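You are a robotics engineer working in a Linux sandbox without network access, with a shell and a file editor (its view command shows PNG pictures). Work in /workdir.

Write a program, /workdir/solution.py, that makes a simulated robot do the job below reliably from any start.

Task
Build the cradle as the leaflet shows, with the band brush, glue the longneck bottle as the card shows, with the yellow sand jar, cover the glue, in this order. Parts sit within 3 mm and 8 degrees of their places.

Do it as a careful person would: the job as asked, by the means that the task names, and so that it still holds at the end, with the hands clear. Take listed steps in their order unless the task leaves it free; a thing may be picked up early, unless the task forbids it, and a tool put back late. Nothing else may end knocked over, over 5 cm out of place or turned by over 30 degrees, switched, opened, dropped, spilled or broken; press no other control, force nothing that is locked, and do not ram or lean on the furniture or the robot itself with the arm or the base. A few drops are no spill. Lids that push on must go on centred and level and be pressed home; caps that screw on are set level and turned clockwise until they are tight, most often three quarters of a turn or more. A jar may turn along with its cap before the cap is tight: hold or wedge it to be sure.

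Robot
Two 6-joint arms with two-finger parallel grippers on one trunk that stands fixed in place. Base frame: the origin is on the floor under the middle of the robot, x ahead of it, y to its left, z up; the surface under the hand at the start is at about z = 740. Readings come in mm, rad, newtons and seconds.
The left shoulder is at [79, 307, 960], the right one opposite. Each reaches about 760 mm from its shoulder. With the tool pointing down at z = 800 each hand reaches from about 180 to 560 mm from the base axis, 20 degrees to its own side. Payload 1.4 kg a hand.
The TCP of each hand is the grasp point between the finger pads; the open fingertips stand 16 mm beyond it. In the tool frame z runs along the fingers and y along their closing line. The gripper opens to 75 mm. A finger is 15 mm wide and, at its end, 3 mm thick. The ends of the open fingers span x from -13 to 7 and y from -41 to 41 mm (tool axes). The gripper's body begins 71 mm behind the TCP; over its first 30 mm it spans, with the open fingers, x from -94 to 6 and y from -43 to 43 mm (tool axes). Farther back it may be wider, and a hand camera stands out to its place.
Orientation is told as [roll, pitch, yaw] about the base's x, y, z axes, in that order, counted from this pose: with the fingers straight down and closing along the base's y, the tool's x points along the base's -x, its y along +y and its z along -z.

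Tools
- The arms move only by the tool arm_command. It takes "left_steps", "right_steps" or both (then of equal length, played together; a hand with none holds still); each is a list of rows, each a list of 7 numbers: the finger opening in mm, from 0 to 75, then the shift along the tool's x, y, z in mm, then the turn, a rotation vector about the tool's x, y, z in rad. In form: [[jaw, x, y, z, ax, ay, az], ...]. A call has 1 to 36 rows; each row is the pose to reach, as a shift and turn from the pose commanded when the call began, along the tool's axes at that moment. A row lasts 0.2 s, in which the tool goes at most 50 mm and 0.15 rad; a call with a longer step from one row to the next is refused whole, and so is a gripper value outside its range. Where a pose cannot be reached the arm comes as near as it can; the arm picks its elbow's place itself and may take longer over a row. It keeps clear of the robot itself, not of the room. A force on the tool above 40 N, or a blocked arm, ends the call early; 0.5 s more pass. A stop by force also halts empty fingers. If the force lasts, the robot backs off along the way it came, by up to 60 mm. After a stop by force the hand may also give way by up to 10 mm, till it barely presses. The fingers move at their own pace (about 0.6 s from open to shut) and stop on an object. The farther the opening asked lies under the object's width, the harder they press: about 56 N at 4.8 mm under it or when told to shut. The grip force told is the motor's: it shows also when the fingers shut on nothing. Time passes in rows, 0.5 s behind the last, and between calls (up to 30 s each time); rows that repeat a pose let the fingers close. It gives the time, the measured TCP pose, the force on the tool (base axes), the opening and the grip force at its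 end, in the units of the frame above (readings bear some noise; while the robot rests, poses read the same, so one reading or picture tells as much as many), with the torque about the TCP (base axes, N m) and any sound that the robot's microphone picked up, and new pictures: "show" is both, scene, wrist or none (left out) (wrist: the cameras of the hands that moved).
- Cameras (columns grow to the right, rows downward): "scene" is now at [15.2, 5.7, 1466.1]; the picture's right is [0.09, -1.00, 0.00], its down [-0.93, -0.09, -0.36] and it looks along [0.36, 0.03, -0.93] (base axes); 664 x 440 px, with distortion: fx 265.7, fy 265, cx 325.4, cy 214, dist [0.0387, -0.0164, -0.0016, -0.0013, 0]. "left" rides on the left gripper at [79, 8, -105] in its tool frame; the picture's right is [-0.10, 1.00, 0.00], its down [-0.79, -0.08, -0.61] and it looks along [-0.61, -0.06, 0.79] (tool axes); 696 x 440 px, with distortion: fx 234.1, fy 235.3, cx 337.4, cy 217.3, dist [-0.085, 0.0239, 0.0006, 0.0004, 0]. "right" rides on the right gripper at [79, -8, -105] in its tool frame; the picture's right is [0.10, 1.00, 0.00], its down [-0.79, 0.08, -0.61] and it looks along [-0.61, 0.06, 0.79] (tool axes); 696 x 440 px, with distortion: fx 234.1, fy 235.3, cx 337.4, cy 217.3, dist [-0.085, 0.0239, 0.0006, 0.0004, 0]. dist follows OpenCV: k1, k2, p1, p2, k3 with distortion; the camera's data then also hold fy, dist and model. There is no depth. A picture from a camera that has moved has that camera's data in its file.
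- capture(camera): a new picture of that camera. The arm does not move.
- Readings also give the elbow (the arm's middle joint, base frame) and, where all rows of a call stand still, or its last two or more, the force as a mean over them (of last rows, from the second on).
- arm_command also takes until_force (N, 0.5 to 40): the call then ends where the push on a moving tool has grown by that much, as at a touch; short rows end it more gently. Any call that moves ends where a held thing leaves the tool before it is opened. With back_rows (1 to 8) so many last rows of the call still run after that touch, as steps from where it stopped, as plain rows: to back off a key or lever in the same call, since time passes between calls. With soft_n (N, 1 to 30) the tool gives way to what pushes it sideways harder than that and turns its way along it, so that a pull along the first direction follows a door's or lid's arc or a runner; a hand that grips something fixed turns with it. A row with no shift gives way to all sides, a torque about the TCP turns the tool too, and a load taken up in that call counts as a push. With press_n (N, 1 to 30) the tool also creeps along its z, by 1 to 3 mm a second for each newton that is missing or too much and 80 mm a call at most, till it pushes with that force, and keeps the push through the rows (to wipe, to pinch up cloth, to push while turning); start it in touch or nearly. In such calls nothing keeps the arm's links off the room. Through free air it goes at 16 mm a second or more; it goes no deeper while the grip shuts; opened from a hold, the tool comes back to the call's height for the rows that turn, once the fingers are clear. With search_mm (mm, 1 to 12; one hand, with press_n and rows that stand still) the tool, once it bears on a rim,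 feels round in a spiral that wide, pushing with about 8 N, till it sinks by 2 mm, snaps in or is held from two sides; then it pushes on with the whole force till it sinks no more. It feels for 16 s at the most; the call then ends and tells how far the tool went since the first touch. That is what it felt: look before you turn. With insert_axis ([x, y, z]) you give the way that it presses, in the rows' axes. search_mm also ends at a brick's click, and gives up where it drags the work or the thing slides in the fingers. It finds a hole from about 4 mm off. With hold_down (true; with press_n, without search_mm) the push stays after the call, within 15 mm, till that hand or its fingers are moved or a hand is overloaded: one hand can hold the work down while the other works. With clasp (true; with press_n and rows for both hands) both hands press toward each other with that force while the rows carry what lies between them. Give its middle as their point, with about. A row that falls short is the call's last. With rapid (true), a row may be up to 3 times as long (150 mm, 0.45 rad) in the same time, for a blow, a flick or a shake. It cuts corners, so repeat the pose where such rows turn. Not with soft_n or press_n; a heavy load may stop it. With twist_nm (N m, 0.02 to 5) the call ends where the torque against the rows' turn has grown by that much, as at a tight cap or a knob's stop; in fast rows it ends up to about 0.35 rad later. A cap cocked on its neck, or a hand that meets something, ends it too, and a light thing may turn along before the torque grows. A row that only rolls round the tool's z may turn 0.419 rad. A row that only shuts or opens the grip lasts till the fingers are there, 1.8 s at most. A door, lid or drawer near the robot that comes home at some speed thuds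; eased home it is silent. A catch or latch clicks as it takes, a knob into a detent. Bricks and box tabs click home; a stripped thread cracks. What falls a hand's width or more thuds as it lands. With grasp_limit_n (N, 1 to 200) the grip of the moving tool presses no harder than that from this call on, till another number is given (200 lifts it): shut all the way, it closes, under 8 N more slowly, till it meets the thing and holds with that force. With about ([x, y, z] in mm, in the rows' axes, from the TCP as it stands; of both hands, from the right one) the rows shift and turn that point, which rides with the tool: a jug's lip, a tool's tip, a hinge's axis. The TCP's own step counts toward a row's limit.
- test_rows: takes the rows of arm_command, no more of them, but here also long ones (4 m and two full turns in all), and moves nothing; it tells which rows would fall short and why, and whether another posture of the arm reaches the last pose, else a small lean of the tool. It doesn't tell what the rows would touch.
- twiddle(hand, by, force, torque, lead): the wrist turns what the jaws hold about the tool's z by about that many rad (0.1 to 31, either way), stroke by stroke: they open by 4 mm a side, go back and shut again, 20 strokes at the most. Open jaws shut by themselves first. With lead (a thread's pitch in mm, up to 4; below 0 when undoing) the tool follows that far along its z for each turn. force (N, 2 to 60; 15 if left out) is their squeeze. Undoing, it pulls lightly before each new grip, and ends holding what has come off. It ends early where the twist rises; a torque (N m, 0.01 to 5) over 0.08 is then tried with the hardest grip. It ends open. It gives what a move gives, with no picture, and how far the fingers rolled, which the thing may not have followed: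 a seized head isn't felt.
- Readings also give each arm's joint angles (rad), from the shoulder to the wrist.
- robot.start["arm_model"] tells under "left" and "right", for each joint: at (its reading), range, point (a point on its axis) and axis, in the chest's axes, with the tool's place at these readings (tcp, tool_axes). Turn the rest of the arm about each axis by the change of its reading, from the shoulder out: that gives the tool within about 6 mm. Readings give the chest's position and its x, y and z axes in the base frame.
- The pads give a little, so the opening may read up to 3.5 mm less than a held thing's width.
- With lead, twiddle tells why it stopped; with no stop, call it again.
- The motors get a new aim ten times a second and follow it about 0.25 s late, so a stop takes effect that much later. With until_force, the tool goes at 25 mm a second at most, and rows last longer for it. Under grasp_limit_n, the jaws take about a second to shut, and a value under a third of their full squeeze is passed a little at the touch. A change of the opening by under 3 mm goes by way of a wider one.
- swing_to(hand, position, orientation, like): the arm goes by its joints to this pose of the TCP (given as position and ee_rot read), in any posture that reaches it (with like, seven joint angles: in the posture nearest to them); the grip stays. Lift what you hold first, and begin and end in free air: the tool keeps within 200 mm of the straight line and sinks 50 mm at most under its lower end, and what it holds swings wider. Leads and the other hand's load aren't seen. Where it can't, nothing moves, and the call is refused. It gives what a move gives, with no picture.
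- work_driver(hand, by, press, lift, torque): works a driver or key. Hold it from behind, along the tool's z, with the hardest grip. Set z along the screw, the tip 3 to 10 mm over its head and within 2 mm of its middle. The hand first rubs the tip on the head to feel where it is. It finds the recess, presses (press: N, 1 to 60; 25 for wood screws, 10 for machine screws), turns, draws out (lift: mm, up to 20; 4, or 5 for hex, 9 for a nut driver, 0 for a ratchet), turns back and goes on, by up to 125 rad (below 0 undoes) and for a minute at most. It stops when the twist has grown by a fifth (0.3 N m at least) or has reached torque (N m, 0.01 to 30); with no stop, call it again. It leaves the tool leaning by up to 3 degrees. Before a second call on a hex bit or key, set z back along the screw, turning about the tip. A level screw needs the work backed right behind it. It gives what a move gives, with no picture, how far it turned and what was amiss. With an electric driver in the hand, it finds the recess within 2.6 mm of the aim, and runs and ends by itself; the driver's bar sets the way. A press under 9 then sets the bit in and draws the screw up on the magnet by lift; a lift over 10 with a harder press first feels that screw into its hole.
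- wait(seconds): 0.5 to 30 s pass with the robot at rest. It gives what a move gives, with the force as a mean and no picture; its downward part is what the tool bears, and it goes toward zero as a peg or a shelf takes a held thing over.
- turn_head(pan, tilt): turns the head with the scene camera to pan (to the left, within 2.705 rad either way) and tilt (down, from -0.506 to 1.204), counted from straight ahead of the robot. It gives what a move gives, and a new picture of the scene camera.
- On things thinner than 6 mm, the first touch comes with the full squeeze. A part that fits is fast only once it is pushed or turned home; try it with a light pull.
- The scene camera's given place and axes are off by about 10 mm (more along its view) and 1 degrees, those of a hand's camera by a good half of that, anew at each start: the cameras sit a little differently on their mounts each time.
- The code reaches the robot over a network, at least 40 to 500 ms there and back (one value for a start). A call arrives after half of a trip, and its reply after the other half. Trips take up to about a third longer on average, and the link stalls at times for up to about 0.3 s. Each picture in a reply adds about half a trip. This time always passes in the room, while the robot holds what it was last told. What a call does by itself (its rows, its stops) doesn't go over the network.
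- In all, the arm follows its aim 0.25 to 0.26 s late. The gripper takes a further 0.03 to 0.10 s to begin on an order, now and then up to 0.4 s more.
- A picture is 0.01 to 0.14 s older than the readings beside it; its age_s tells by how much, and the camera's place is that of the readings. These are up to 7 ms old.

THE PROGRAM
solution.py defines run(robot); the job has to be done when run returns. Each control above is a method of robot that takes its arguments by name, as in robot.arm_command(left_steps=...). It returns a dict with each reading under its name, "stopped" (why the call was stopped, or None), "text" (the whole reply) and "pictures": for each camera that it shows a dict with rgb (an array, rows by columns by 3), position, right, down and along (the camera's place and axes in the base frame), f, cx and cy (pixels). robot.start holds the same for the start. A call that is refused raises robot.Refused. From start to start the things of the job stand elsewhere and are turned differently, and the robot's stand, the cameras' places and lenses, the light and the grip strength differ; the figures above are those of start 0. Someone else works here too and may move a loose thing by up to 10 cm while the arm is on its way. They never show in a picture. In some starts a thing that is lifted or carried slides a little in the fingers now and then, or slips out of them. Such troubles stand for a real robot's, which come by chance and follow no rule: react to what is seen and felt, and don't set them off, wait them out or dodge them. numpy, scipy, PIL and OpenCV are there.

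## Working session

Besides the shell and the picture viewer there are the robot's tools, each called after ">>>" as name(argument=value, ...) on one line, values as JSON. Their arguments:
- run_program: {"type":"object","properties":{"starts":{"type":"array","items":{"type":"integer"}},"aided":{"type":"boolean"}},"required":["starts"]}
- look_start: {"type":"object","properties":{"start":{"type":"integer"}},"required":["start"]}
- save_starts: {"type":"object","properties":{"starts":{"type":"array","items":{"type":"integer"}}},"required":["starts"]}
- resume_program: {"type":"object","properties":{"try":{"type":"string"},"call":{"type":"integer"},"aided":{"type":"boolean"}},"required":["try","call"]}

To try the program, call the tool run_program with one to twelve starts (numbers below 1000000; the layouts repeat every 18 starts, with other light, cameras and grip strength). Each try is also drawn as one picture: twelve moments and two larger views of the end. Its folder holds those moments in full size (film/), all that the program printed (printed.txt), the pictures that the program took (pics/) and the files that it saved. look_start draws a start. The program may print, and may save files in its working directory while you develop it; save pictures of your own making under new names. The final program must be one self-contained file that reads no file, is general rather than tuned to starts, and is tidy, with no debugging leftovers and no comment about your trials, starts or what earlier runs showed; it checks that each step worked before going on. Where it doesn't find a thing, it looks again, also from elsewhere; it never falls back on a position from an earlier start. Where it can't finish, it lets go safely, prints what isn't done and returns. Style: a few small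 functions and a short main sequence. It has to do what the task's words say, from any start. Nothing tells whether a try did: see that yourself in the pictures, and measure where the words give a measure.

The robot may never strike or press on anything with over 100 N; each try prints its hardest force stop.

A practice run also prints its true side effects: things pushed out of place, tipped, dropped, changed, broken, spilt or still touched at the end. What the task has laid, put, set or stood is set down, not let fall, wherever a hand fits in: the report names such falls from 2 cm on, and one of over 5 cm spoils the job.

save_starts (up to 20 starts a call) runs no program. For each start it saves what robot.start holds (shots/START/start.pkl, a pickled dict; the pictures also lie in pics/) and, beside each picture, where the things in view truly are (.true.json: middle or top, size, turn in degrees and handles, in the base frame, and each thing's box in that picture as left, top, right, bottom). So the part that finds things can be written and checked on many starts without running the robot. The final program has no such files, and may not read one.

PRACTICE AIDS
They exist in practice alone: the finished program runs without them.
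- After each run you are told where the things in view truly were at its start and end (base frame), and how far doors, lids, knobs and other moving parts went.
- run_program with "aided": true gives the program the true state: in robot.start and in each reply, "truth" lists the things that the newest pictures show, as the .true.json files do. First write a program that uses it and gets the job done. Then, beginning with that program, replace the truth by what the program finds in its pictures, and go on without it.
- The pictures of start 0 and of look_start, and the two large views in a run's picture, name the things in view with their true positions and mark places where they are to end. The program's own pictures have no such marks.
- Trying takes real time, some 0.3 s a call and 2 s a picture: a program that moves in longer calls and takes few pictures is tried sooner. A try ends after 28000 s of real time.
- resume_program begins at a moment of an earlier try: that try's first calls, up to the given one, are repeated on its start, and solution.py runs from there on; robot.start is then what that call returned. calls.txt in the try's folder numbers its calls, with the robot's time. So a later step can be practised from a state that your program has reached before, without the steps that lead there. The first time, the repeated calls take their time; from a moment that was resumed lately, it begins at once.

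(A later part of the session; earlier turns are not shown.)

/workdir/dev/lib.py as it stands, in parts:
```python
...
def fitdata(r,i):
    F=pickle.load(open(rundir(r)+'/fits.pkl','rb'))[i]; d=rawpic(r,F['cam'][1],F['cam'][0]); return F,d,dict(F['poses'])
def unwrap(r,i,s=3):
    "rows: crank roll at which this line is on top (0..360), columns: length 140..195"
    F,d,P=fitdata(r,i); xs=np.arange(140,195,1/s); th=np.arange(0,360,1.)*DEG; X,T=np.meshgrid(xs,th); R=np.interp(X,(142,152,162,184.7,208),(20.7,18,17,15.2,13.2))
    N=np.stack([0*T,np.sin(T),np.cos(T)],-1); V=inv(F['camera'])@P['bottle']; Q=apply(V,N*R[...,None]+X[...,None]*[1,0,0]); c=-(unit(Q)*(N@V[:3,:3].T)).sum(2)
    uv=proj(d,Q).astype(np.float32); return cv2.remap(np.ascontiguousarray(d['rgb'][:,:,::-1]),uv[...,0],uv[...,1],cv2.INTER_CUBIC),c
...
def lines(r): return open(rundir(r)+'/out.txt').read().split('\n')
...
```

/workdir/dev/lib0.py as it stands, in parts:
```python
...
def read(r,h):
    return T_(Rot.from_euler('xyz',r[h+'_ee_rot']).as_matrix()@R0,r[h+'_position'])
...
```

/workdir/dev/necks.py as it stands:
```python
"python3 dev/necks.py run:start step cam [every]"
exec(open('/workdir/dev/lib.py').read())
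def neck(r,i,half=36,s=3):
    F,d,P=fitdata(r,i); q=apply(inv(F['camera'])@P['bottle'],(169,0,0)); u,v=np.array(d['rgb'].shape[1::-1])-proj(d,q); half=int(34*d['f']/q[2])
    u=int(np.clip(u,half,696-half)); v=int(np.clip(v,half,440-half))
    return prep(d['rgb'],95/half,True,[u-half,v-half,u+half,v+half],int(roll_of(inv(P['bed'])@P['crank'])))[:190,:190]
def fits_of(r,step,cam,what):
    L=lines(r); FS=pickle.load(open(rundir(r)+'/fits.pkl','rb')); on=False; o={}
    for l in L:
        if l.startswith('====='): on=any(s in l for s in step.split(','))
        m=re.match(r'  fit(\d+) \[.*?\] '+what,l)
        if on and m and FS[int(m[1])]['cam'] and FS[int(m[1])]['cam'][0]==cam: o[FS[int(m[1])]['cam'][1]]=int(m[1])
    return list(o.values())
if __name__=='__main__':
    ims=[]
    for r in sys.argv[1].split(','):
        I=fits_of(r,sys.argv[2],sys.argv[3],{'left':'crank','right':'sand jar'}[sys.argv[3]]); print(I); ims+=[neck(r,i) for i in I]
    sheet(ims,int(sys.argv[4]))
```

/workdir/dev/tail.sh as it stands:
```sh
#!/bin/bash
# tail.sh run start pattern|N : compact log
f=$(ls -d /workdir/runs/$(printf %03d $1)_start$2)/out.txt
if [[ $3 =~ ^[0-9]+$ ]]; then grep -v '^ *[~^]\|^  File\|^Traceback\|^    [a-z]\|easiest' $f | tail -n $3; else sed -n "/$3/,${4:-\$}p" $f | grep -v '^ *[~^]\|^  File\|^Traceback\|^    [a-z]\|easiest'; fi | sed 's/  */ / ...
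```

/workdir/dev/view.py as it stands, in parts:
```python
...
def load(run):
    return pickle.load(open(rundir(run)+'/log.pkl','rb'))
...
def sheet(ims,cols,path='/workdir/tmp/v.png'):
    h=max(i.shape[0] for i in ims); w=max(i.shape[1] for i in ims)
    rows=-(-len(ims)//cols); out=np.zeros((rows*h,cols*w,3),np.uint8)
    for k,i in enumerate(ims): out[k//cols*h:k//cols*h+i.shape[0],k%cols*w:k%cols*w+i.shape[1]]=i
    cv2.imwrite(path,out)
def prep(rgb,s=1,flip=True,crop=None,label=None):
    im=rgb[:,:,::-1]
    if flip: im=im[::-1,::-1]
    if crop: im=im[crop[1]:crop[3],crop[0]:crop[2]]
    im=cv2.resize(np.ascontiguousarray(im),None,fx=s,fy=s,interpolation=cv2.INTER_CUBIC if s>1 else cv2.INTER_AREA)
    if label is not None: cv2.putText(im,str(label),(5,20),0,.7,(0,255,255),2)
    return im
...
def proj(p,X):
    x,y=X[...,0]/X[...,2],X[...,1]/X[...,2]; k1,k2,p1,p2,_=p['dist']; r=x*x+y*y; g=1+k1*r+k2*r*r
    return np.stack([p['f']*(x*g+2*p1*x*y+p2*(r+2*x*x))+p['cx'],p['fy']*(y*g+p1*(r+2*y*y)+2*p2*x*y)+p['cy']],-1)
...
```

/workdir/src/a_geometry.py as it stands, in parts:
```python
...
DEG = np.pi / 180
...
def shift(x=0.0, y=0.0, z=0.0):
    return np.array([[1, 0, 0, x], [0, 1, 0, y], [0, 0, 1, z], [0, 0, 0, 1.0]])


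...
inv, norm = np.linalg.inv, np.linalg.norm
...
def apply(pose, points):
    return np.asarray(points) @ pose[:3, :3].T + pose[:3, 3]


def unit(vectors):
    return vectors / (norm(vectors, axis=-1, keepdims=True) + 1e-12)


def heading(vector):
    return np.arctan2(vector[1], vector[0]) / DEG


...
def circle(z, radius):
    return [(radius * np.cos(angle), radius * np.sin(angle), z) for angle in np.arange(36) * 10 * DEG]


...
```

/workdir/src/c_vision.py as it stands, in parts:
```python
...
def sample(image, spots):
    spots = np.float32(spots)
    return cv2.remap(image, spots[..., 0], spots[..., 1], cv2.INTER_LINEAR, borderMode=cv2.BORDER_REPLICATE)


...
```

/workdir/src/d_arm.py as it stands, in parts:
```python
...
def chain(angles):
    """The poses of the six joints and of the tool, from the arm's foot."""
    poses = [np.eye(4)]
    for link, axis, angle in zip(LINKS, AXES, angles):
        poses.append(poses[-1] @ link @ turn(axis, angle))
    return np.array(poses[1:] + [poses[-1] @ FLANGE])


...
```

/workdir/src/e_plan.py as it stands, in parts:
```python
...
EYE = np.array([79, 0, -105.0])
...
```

View /workdir/tmp/v2.png

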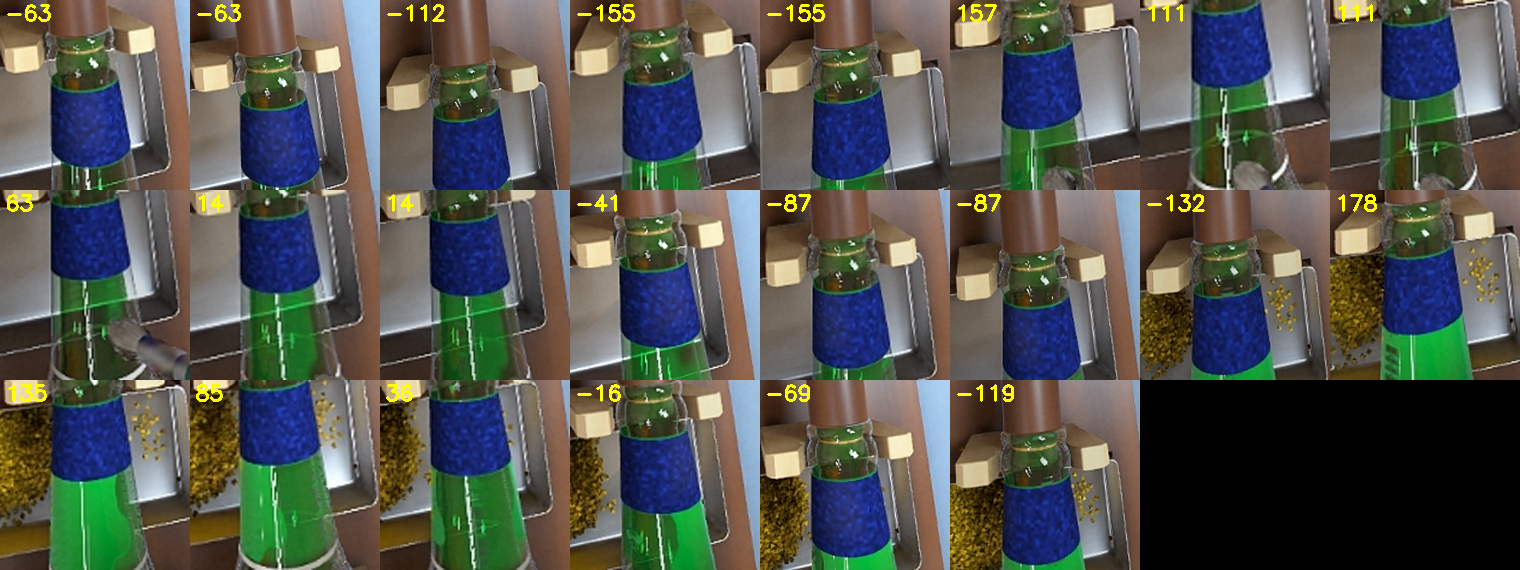

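View /workdir/tmp/v.png

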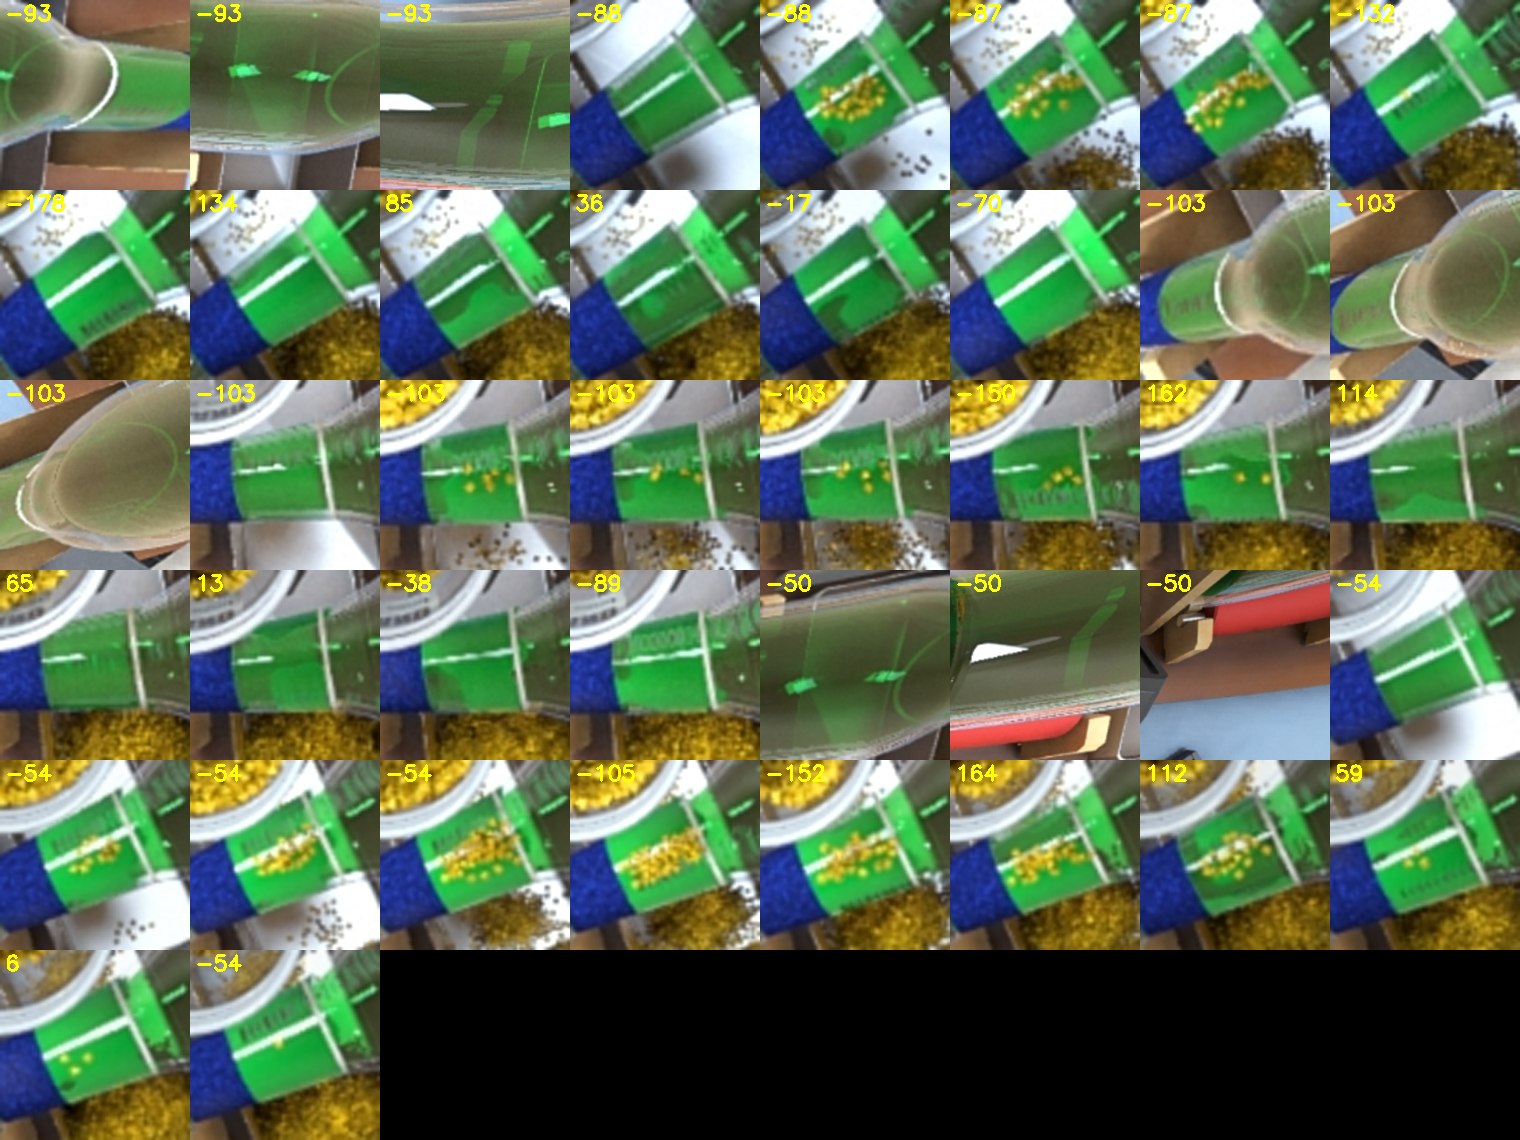

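```bash
cd /workdir && cat > tmp/un.py <<'E'
exec(open('/workdir/dev/necks.py').read().split("if __name__")[0])
ims=[]
for r in ['31:153','31:144','31:155','31:148']:
    I=fits_of(r,'pour_sand','right','sand jar')[3:]; I=I[:1]+I[-8:]
    o=[]
    for i in I:
        im,c=unwrap(r,i,3); o.append(im*(c[...,None]>.15))
    ims.append(cv2.resize(np.hstack(o).astype(np.uint8),None,fx=1,fy=.8))
sheet(ims,1)
E
python3 tmp/un.py
```

```text
(no output)
```

View /workdir/tmp/v.png

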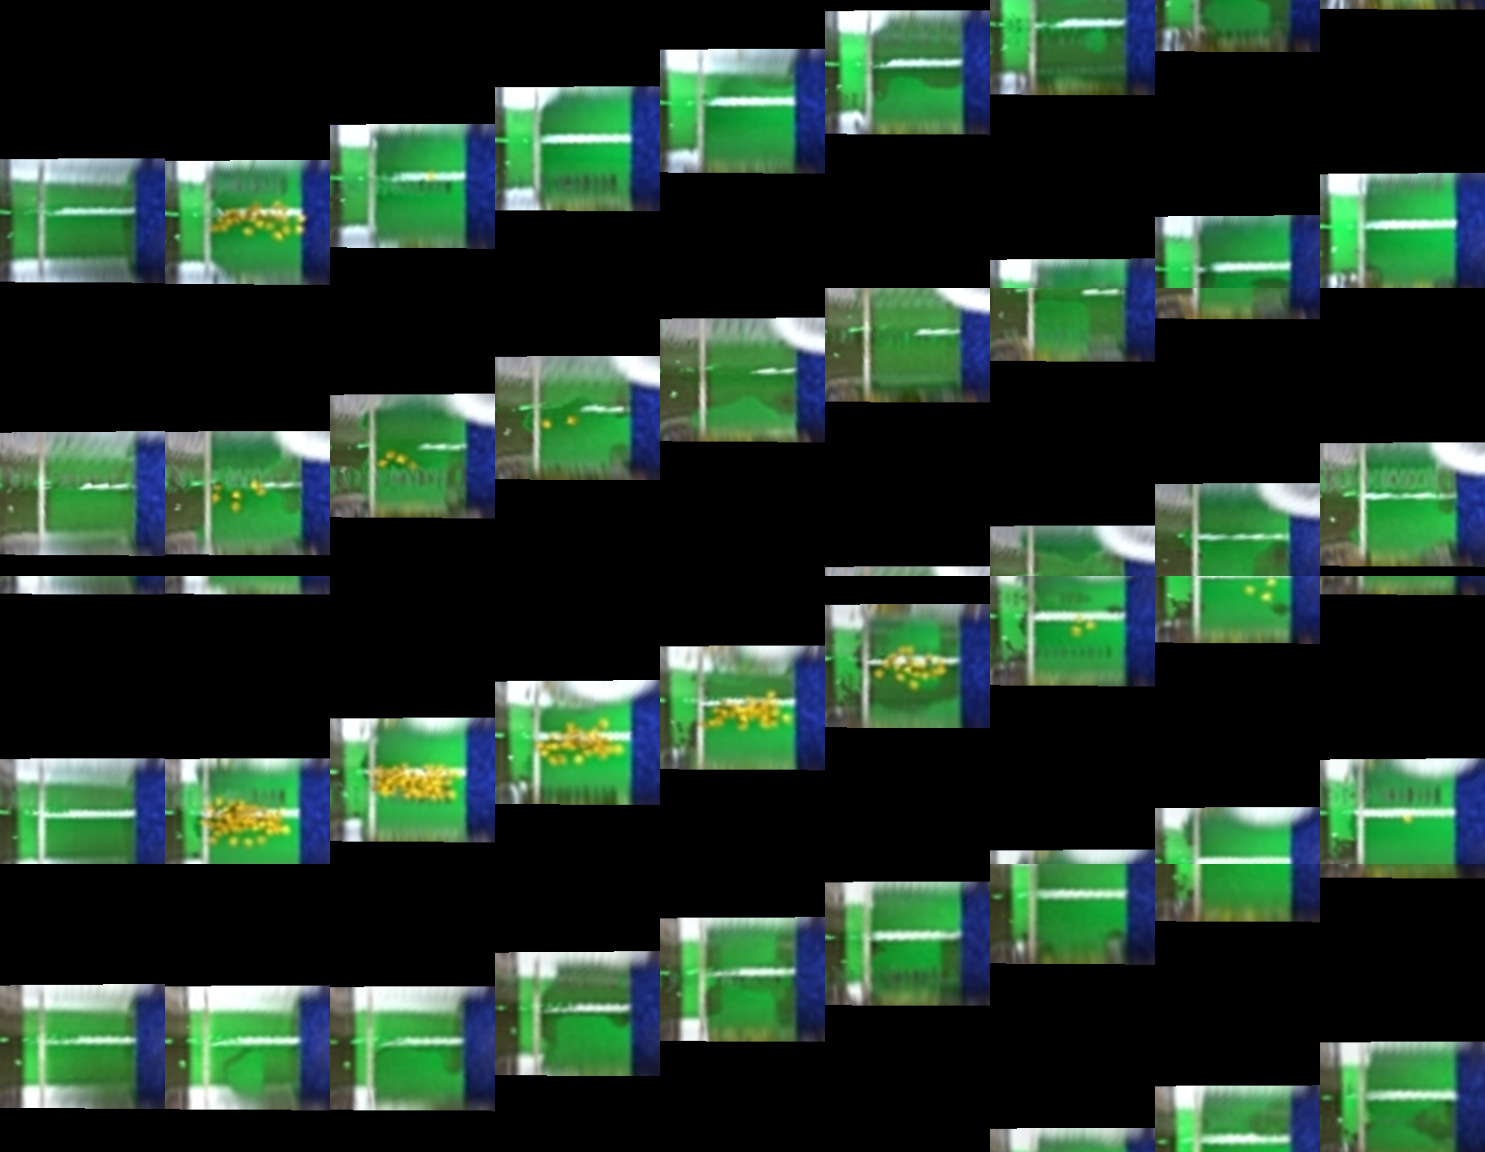

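```bash
cd /workdir && cat > tmp/un.py <<'E'
exec(open('/workdir/dev/necks.py').read().split("if __name")[0])
ims=[]
for r in ['31:153','31:144','31:155','31:148']:
    I=fits_of(r,'pour_sand','right','sand jar')[4:]
    print(r,[l.split('[')[0][8:18] for l in lines(r) if l.startswith('   sand')],[l for l in lines(r) if l.startswith('   way')])
    for i in [I[k] for k in (0,2,4,6,7,-1)]:
        F,d,P=fitdata(r,i); ims.append(prep(d['rgb'],.85,True,[200,60,500,380],i))
sheet(ims,6)
E
python3 tmp/un.py
```

```text
31:153 ['110 0.0 ', '112 0.0077', '114 0.1589', '116 0.2748', '118.0 0.39', '120.0 0.48', '122.0 0.50', '124.0 0.55', '126.0 0.59', '128.0 0.60', '130.0 0.61'] ['   way (90, 70)']
31:144 ['110 0.0 ', '112 0.0169', '114 0.1643', '116 0.3309', '118.0 0.56', '120.0 0.62', '122.0 0.68', '124.0 0.69', '126.0 0.68', '128.0 0.71', '130.0 0.69'] ['   way (105, 240)']
31:155 ['110 0.0 ', '112 0.0022', '114 0.0093', '116 0.3541', '118.0 0.58', '120.0 0.78', '122.0 0.79', '124.0 0.77', '126.0 0.87', '128.0 0.86', '130.0 0.87'] ['   way (90, 20)']
31:148 ['110 0.0 ', '112 0.0016', '114 0.1792', '116.285714', '118.571428', '120.857142', '123.142857', '125.428571', '127.714285'] ['   way (90, 70)']
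```

View /workdir/tmp/v.png

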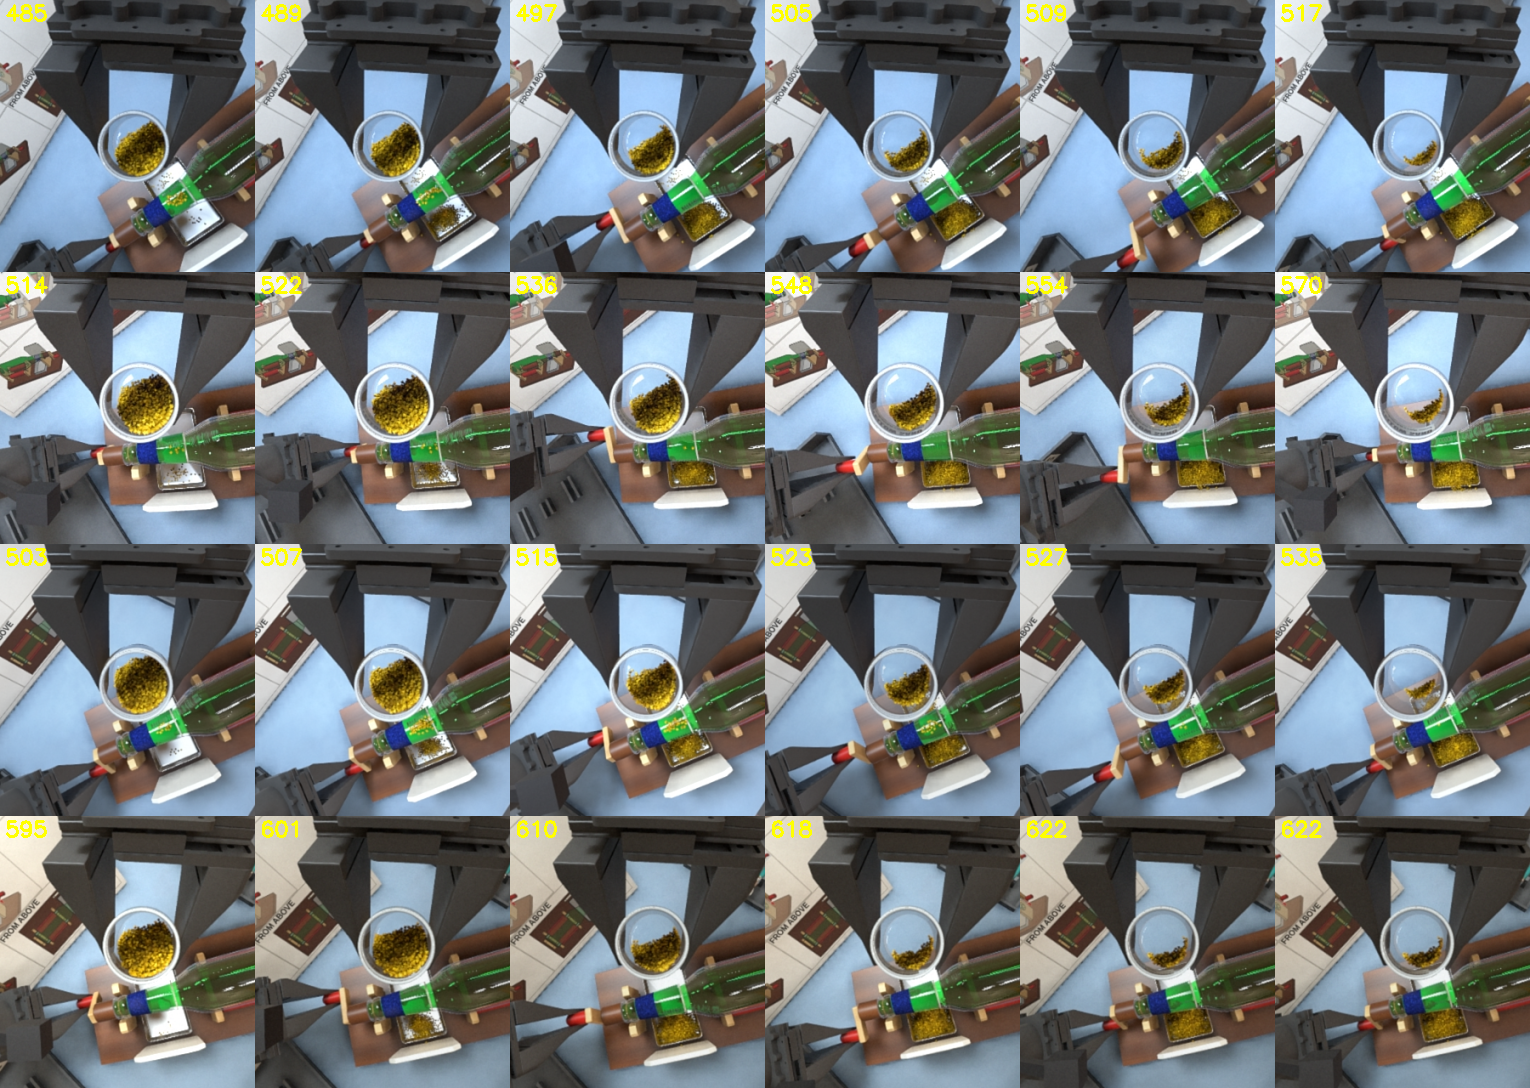

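```bash
cd /workdir && cat > tmp/un.py <<'E'
exec(open('/workdir/dev/necks.py').read().split("if __name")[0])
for r in ['31:153','31:144','31:155','31:148']:
    I=fits_of(r,'pour_sand','right','sand jar')[4:]; L={x['n']:x for x in load(r)}; print(r)
    for i in I[::2]:
        F,d,P=fitdata(r,i); n=F['cam'][1]; loc=inv(L[n]['tool'])@P['sand jar']; o=[]
        for k in (n-3,n-2):
            J=inv(P['bed'])@L[k]['tool']@loc; low=unit(np.array([0,0,-1])+J[2,2]*J[:3,2]); lip=apply(J,(0,0,77.3))+21.5*low
            o.append((len(L[k]['aims']),(lip-apply(inv(P['bed'])@P['bottle'],(169,0,0))-(0,0,16.5)),round(np.arccos(J[2,2])/DEG,1)))
        print('  ',*[f'{a} {b} {c}' for a,b,c in o],len(L[n-1]['aims']),round(heading(J[:3,2])))
E
python3 tmp/un.py
```

```text
31:153
   30 [ -5.2 -11.6  29.1] 112.1 3 [ -5.  -11.9  29.1] 112.3 20 90
   32 [-3.6 -9.  22.2] 116.2 3 [-3.8 -9.5 23.5] 116.5 21 89
   33 [-2.9 -8.2 25.5] 119.9 3 [-3.2 -8.3 25.2] 120.1 22 89
   35 [-5.4 -7.4 24.1] 123.9 3 [-5.5 -7.6 24.2] 124.0 24 89
   37 [-2.9 -7.8 28.2] 127.9 3 [-3.  -8.  28.9] 128.0 25 89
31:144
   29 [-2.  -7.9 24.8] 111.9 3 [-2.1 -8.9 23.7] 112.3 20 105
   30 [-1.1 -7.  23. ] 116.0 3 [-0.7 -7.4 23.1] 116.2 21 105
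   31 [-2.5 -9.  22.8] 120.1 3 [-1.6 -9.2 24.5] 120.3 22 104
   33 [-0.1 -7.6 23.8] 124.1 3 [-0.3 -7.1 23.9] 124.2 23 105
   35 [-3.4 -8.  24.8] 128.0 3 [-2.8 -7.9 25.6] 128.1 24 105
31:155
   29 [-1.7 -7.9 25.2] 112.1 3 [-1.2 -8.3 26. ] 112.2 20 89
   30 [-2.6 -8.9 25.2] 115.9 3 [-2.3 -9.4 25.1] 116.1 21 89
   31 [-2.3 -7.8 23.1] 119.7 3 [-2.8 -8.2 23.2] 119.9 22 89
   33 [-2.4 -9.8 24.4] 123.9 3 [ -2.1 -10.2  25.5] 124.0 23 89
   35 [-2.4 -7.8 24.1] 127.8 3 [-2.6 -8.1 24.9] 127.9 24 89
31:148
   29 [-3.3 -7.2 23.4] 111.0 3 [-2.4 -7.  24.4] 111.3 20 90
   30 [-1.9 -7.6 22.6] 115.4 3 [-1.8 -8.1 23.2] 115.6 21 90
   32 [ -5.  -14.8  30.3] 119.9 3 [ -5.7 -14.8  30.3] 120.3 22 90
   34 [-3.1 -9.5 23.5] 125.4 3 [-3.7 -9.2 23.2] 125.7 23 89
```

```bash
cd /workdir && cat > tmp/un.py <<'E'
exec(open('/workdir/dev/necks.py').read().split("if __name")[0])
for r in ['31:153','31:144','31:155','31:148']:
    I=fits_of(r,'pour_sand','right','sand jar')[3:]; L={x['n']:x for x in load(r)}; print(r)
    for i in I[:2]+I[3::3]:
        F,d,P=fitdata(r,i); n=F['cam'][1]; loc=inv(L[n]['tool'])@P['sand jar']; o=[]
        for k in (n-2,n):
            J=inv(P['bed'])@L[k]['tool']@loc; T={t['name']:np.array(t['centre']) for t in L[k]['truth']}
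            t=(T['yellow sand jar']-T['catch pan'])@P['bed'][:3,:3]+(42.1,0,1)
            o.append((t,apply(J,(0,0,39))-t))
        print('  ',round(norm(loc[:3,3]),1),*[f'true {a} err {b}' for a,b in o])
E
python3 tmp/un.py
```

```text
31:153
   58.2 true [ 36.6 -43.4 148. ] err [ 118.6   40.2 -141.9] true [ 36.6 -43.4 148. ] err [-0.7  0.3 -0.5]
   63.6 true [ 40.5 -35.7 126. ] err [-4.  -3.2  6.8] true [ 36.6 -45.6 149. ] err [-0.1 -0.8 -4.8]
   63.6 true [ 41.7 -29.4 125. ] err [-4.3 -4.4  4.1] true [ 37.9 -41.6 152. ] err [-0.3 -1.2 -4.2]
   63.5 true [ 42.9 -25.4 128. ] err [-4.2 -3.6  4.8] true [ 40.9 -41.1 154. ] err [-0.9 -1.6 -4.3]
   63.3 true [ 43.2 -21.8 135. ] err [-3.5 -3.3  3.9] true [ 39.6 -40.6 153. ] err [-0.3 -1.7 -5.1]
31:144
   57.3 true [ 45.5 -40.5 150. ] err [ 114.1   32.5 -139.3] true [ 45.5 -40.5 150. ] err [ 1.5 -1.5 -4.7]
   56.0 true [ 49.3 -29.7 125. ] err [-2.2 -5.7  2.5] true [ 49.1 -40.5 152. ] err [-0.3 -1.3 -2.6]
   56.1 true [ 49.3 -26.1 126. ] err [-1.2 -5.4  2.7] true [ 48.8 -38.3 150. ] err [-0.5 -2.2 -3. ]
   56.6 true [ 48.8 -21.7 131. ] err [-1.5 -6.4  2.5] true [ 50.5 -37.2 152. ] err [ 0.4 -1.4 -4.1]
   55.6 true [ 47.1 -19.2 133. ] err [-2.7 -5.2  2.4] true [ 48.3 -37.5 151. ] err [-0.4 -2.2 -2.7]
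31:155
   57.2 true [ 35.9 -44.9 148. ] err [ 119.5   56.8 -136.5] true [ 35.  -45.4 148. ] err [ 0.3 -0.2 -0.5]
   56.6 true [ 39.5 -35.6 127. ] err [-2.3  0.5  3.1] true [ 32.9 -42.  148. ] err [-0.2 -1.2 -0.4]
   56.8 true [ 38.5 -33.9 128. ] err [-2.2  0.2  3. ] true [ 34.3 -42.4 146. ] err [-0.4 -0.3  0.1]
   55.6 true [ 41.3 -31.  132. ] err [-3.4  0.6  1.8] true [ 36.9 -40.8 147. ] err [-0.4 -1.5  1.5]
   55.8 true [ 41.8 -26.  134. ] err [-2.7  0.4  0.7] true [ 38.2 -41.1 148. ] err [-0.1 -1.3  0.6]
31:148
   59.9 true [ 35.  -42.9 152.1] err [ 124.4   21.6 -136.3] true [ 35.  -42.9 153.1] err [ 0.1 -2.6 -8.5]
   60.1 true [ 36.3 -26.  123.1] err [-0.8 -8.5  5.2] true [ 33.4 -39.  157.1] err [ 1.  -3.  -8.3]
   59.6 true [ 37.3 -24.  124.1] err [-0.9 -8.8  4.8] true [ 34.2 -38.4 157.1] err [ 0.7 -2.5 -8.8]
   69.0 true [ 38.5 -17.  123. ] err [ -1.5 -10.3   9.6] true [ 36.8 -35.3 160.1] err [ -0.1  -5.7 -11.6]
```

```bash
cd /workdir && cat > tmp/un.py <<'E'
exec(open('/workdir/dev/necks.py').read().split("if __name")[0])
ims=[]
for r,dz in [('31:155',0),('31:153',4.7),('31:148',9),('31:144',3.5)]:
    I=fits_of(r,'pour_sand','right','sand jar')
    for i in (I[5],):
        F,d,P=fitdata(r,i); V=inv(F['camera'])@P['sand jar']@shift(z=dz); u,v=proj(d,apply(V,(0,0,77))).astype(int); s=3; h=62
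        im=prep(d['rgb'],s,False,[u-h,v-h,u+h,v+h])
        for q in proj(d,apply(V,circle(77.3,21.5))): cv2.circle(im,tuple(np.int32((q+.5-(u-h,v-h))*s)),1,(255,0,255),-1)
        ims.append(im); R=np.arange(16,26,.25); g=np.float32(d['rgb']).mean(2)
        prof=np.array([sample(g,proj(d,apply(V,circle(77.3,x)))[None])[0] for x in R]); G=abs(np.gradient(prof,axis=0)).mean(1)
        print(r,[(R[k],round(G[k],1)) for k in range(1,len(R)-1) if G[k]>G[k-1] and G[k]>G[k+1]])
sheet(ims,4)
E
python3 tmp/un.py | sed 's/np.float..//g'; dev/tail.sh 31 148 '= pour_sand' '/   way/'
```

```text
31:155 [((17.25), (10.1)), ((17.75), (8.5)), ((19.75), (15.7)), ((21.5), (23.2)), ((23.25), (6.3)), ((24.25), (4.5))]
31:153 [((16.25), (6.3)), ((17.5), (7.4)), ((19.0), (13.3)), ((20.75), (16.1)), ((22.25), (11.2))]
31:148 [((16.75), (10.1)), ((17.75), (7.3)), ((18.75), (10.0)), ((20.25), (11.8)), ((21.0), (14.9)), ((22.25), (12.0))]
31:144 [((18.0), (10.9)), ((20.0), (15.1)), ((22.0), (15.3)), ((25.0), (4.1))]
===== pour_sand [678] cpu 125 wall 62.6
 costs {(-0.5): (6.7045561786822505), (-0.74): (4.63449579335351), (-0.64): (2.4434447618421897)}
 fit581 [681] sand jar 1 0.47 [7.6 -3 0.2 0 -0.1 0.3] T [14.6 -0.7 0 ]
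 fit582 [681] sand jar 1 0.49 [0.1 -0.1 -0.1 0 0 0.3] T [14.8 -0.7 0 ]
 fit583 [681] sand jar 1 0.83 [2 -3.8 -3 1 -0.1 -0.9] T [19.3 -1.8 2.6]
 fit584 [683] sand jar 1 0.75 [1.8 0.3 -0.3 0 -0.1 -0.4] T [19.5 -1.2 2.7]
 fit585 [685] sand jar 1 0.65 [0.9 2.2 0.2 0 0 -0.4] T [19.2 -0.6 2.4]
 way (90, 70)
```

View /workdir/tmp/v.png

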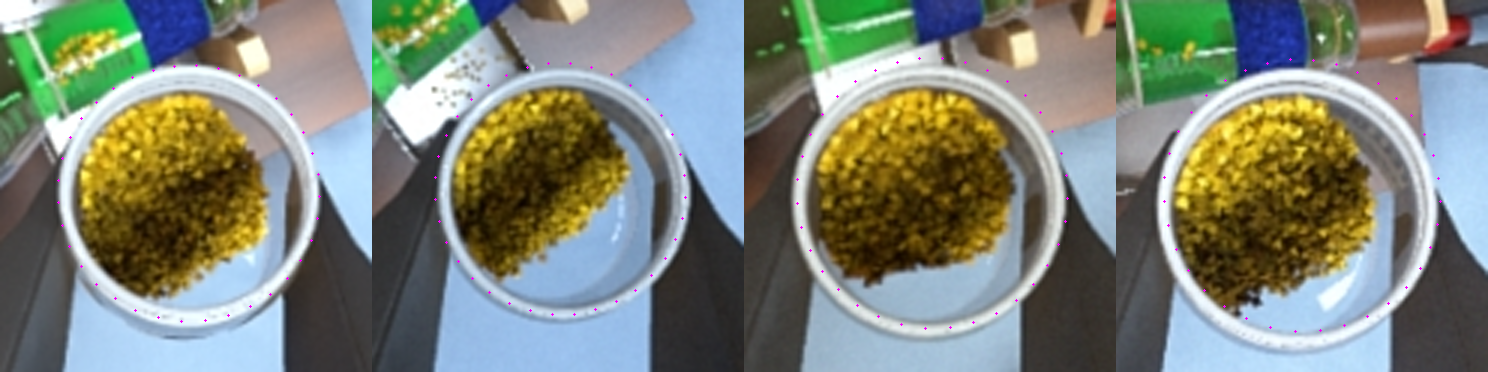

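```bash
cd /workdir && cat > tmp/un.py <<'E'
exec(open('/workdir/dev/lib.py').read())
np.set_printoptions(precision=2)
for r in ['31:144','31:145']:
    L=load(r); k=0
    for x in L:
        if x.get('wanted') is not None and 'follow' in x['caller'] and abs(x['wanted']-x['motors']).max()>.1 and len(x['aims'])<=36:
            k+=1
            if k<3: print(r,x['n'],len(x['aims']),'from',x['before'],'want',x['wanted'],'got',x['motors'],'\n',[l for l in x['text'].split('\n') if not l.startswith(('left_','right_','chest','head','time'))],x['left_position'],x['left_elbow'],x['right_position'],x['right_elbow'])
    for x in L:
        t=[l for l in x['text'].split('\n') if 'reach' in l]
        if t: print(x['n'],t,x['motors'],x['aims'][-1],x['right_position'],x['left_position'])
E
python3 tmp/un.py | cut -c1-520
```

```text
31:144 231 21 from [-0.69  0.02  0.25 -0.25 -0.    0.72] want [ 0.9  -1.01  1.09 -0.95  0.12  0.13] got [ 0.72 -0.83  0.98 -0.72 -0.06  0.31] 
 [] [240.6, 0.5, 851.3] [154.1, 165.0, 1181.1] [203.3, -204.3, 938.4] [-71.9, -416.0, 1137.1]
31:144 241 17 from [-0.69  0.02  0.26 -0.26 -0.    0.73] want [ 0.88 -1.01  1.08 -0.94  0.13  0.14] got [ 0.46 -0.71  0.94 -0.74  0.32  0.37] 
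 [] [242.3, -1.9, 856.9] [150.0, 170.1, 1185.1] [204.4, -186.1, 936.4] [-76.9, -368.0, 1158.8]Traceback (most recent call last):
  File "/workdir/tmp/un.py", line 11, in <module>
    if t: print(x['n'],t,x['motors'],x['aims'][-1],x['right_position'],x['left_position'])
                         ~^^^^^^^^^^
KeyError: 'motors'
```

```bash
cd /workdir && cat > tmp/un.py <<'E'
exec(open('/workdir/dev/lib.py').read())
np.set_printoptions(precision=2)
for r,N in [('31:144',(231,241)),('31:145',range(140,203))]:
    L={x['n']:x for x in load(r)}
    for n in N:
        x=L[n]
        if 'reach' in x['text'] and 'motors' in x:
            print(r,n,x['hand'],x['motors'],x['aims'][-1],x['left_position'],x['right_position'],x['right_wrist_force'],re.findall(r'[^\n]*reach[^\n]*',x['text']))
            for h,s in(('left',1),('right',-1)):
                q=x[h+'_joint angles']; m=np.array([-s*q[0],q[1],q[3]-np.pi/2,q[4]-np.pi/2,s*(q[5]-np.pi/2),s*q[6]]); P=shift(60,300*s,900)@chain(m)
                print('     ',h,m,'elbow',P[2,:3,3].round(),'wrist',P[3,:3,3].round(),P[4,:3,3].round(),'cam',apply(P[-1],EYE).round(),'heel',apply(P[-1],(-90,0,-80)).round())
E
python3 tmp/un.py | cut -c1-420
```

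```text
(no output)
```

```bash
cd /workdir && cat > tmp/un.py <<'E'
exec(open('/workdir/dev/lib.py').read())
np.set_printoptions(precision=2)
for r in ['31:144','31:145']:
    L={x['n']:x for x in load(r)}; N=[int(l.split('call')[1]) for l in lines(r) if l.startswith('   at ')]
    for n in N:
        x=L[n]
        if 'motors' not in x: x=L[n-1]
        print(r,n,x['hand'],x['motors'],x['aims'][-1],x['left_position'],x['right_position'],x['right_wrist_force'],[l for l in x['text'].split('\n') if not l.startswith(('left','right_','chest','head','time'))])
        for h,s in(('left',1),('right',-1)):
            q=x[h+'_joint angles']; m=np.array([-s*q[0],q[1],q[3]-np.pi/2,q[4]-np.pi/2,s*(q[5]-np.pi/2),s*q[6]]); P=shift(60,300*s,900)@chain(m)
            print('     ',h,'elbow',P[2,:3,3].round(),'wrist',P[3,:3,3].round(),P[4,:3,3].round(),'cam',apply(P[-1],EYE).round(),'heel',apply(P[-1],(-90,0,-80)).round())
E
python3 tmp/un.py | cut -c1-420
```

```text
31:144 231 right [ 0.72 -0.83  0.98 -0.72 -0.06  0.31] [ 0.9  -1.02  1.1  -0.97  0.14  0.11] [240.6, 0.5, 851.3] [203.3, -204.3, 938.4] [-0.6, 0.9, -0.1] []
      left elbow [ 154.  165. 1181.] wrist [ 288.  -28. 1089.] [ 287.  -25. 1015.] cam [181.  44. 961.] heel [320. -51. 927.]
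      right elbow [ -72. -416. 1137.] wrist [ 117. -250. 1162.] [ 147. -223. 1100.] cam [ 124. -298.  986.] heel [ 204. -161. 1051.]
31:144 241 right [ 0.46 -0.71  0.94 -0.74  0.32  0.37] [ 0.88 -1.02  1.1  -0.96  0.12  0.13] [242.3, -1.9, 856.9] [204.4, -186.1, 936.4] [0.2, 0.3, -0.1] []
      left elbow [ 150.  170. 1185.] wrist [ 284.  -24. 1096.] [ 284.  -24. 1022.] cam [182.  47. 963.] heel [318. -53. 936.]
      right elbow [ -77. -368. 1160.] wrist [ 149. -256. 1163.] [ 182. -240. 1098.] cam [ 134. -288.  979.] heel [ 230. -168. 1053.]
31:145 148 right [ 1.18 -0.66  0.71 -0.21 -0.5  -0.2 ] [ 1.45 -0.47  0.83 -0.8  -0.74 -0.94] [354.9, -7.3, 820.6] [163.9, -235.3, 987.6] [0.3, -0.5, -1.0] []
      left elbow [ 188.  135. 1145.] wrist [ 333.  -53. 1059.] [331. -51. 985.] cam [396.  55. 928.] heel [307. -87. 898.]
      right elbow [   6. -431. 1169.] wrist [ 100. -202. 1216.] [ 105. -191. 1143.] cam [  71. -294. 1059.] heel [ 171. -157. 1080.]
31:145 158 right [ 1.08 -0.64  0.8  -0.4  -0.69 -0.67] [ 1.44 -0.48  0.8  -0.79 -0.7  -0.93] [353.2, -6.9, 822.4] [197.5, -223.4, 970.4] [-0.1, -0.3, 0.4] []
      left elbow [ 186.  137. 1147.] wrist [ 330.  -51. 1061.] [329. -50. 987.] cam [393.  57. 930.] heel [306. -87. 900.]
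      right elbow [  -5. -421. 1172.] wrist [ 114. -199. 1192.] [ 122. -184. 1120.] cam [  71. -238. 1004.] heel [ 212. -179. 1081.]
31:145 167 right [ 0.62 -0.65  0.77 -0.47 -0.29 -0.19] [ 1.45 -0.48  0.79 -0.79 -0.74 -0.94] [353.2, -6.0, 821.7] [205.0, -245.0, 963.0] [1.3, 0.5, 0.1] []
      left elbow [ 186.  137. 1147.] wrist [ 331.  -51. 1060.] [330. -49. 986.] cam [393.  58. 929.] heel [307. -86. 899.]
      right elbow [ -54. -381. 1170.] wrist [ 151. -236. 1200.] [ 171. -221. 1130.] cam [  94. -270. 1028.] heel [ 247. -207. 1070.]
31:145 203 right [ 1.89 -0.4  -0.12 -0.34 -0.67 -1.04] [ 1.76 -0.04  0.38 -0.61 -0.85 -1.39] [352.5, -5.8, 824.3] [49.6, -32.7, 1211.5] [1.5, -1.3, 0.3] []
      left elbow [ 185.  137. 1148.] wrist [ 330.  -51. 1063.] [329. -49. 989.] cam [394.  57. 931.] heel [304. -85. 901.]
      right elbow [  86. -379. 1203.] wrist [  29. -206. 1377.] [  12. -153. 1329.] cam [ -46. -124. 1207.] heel [  77.  -81. 1318.]
```

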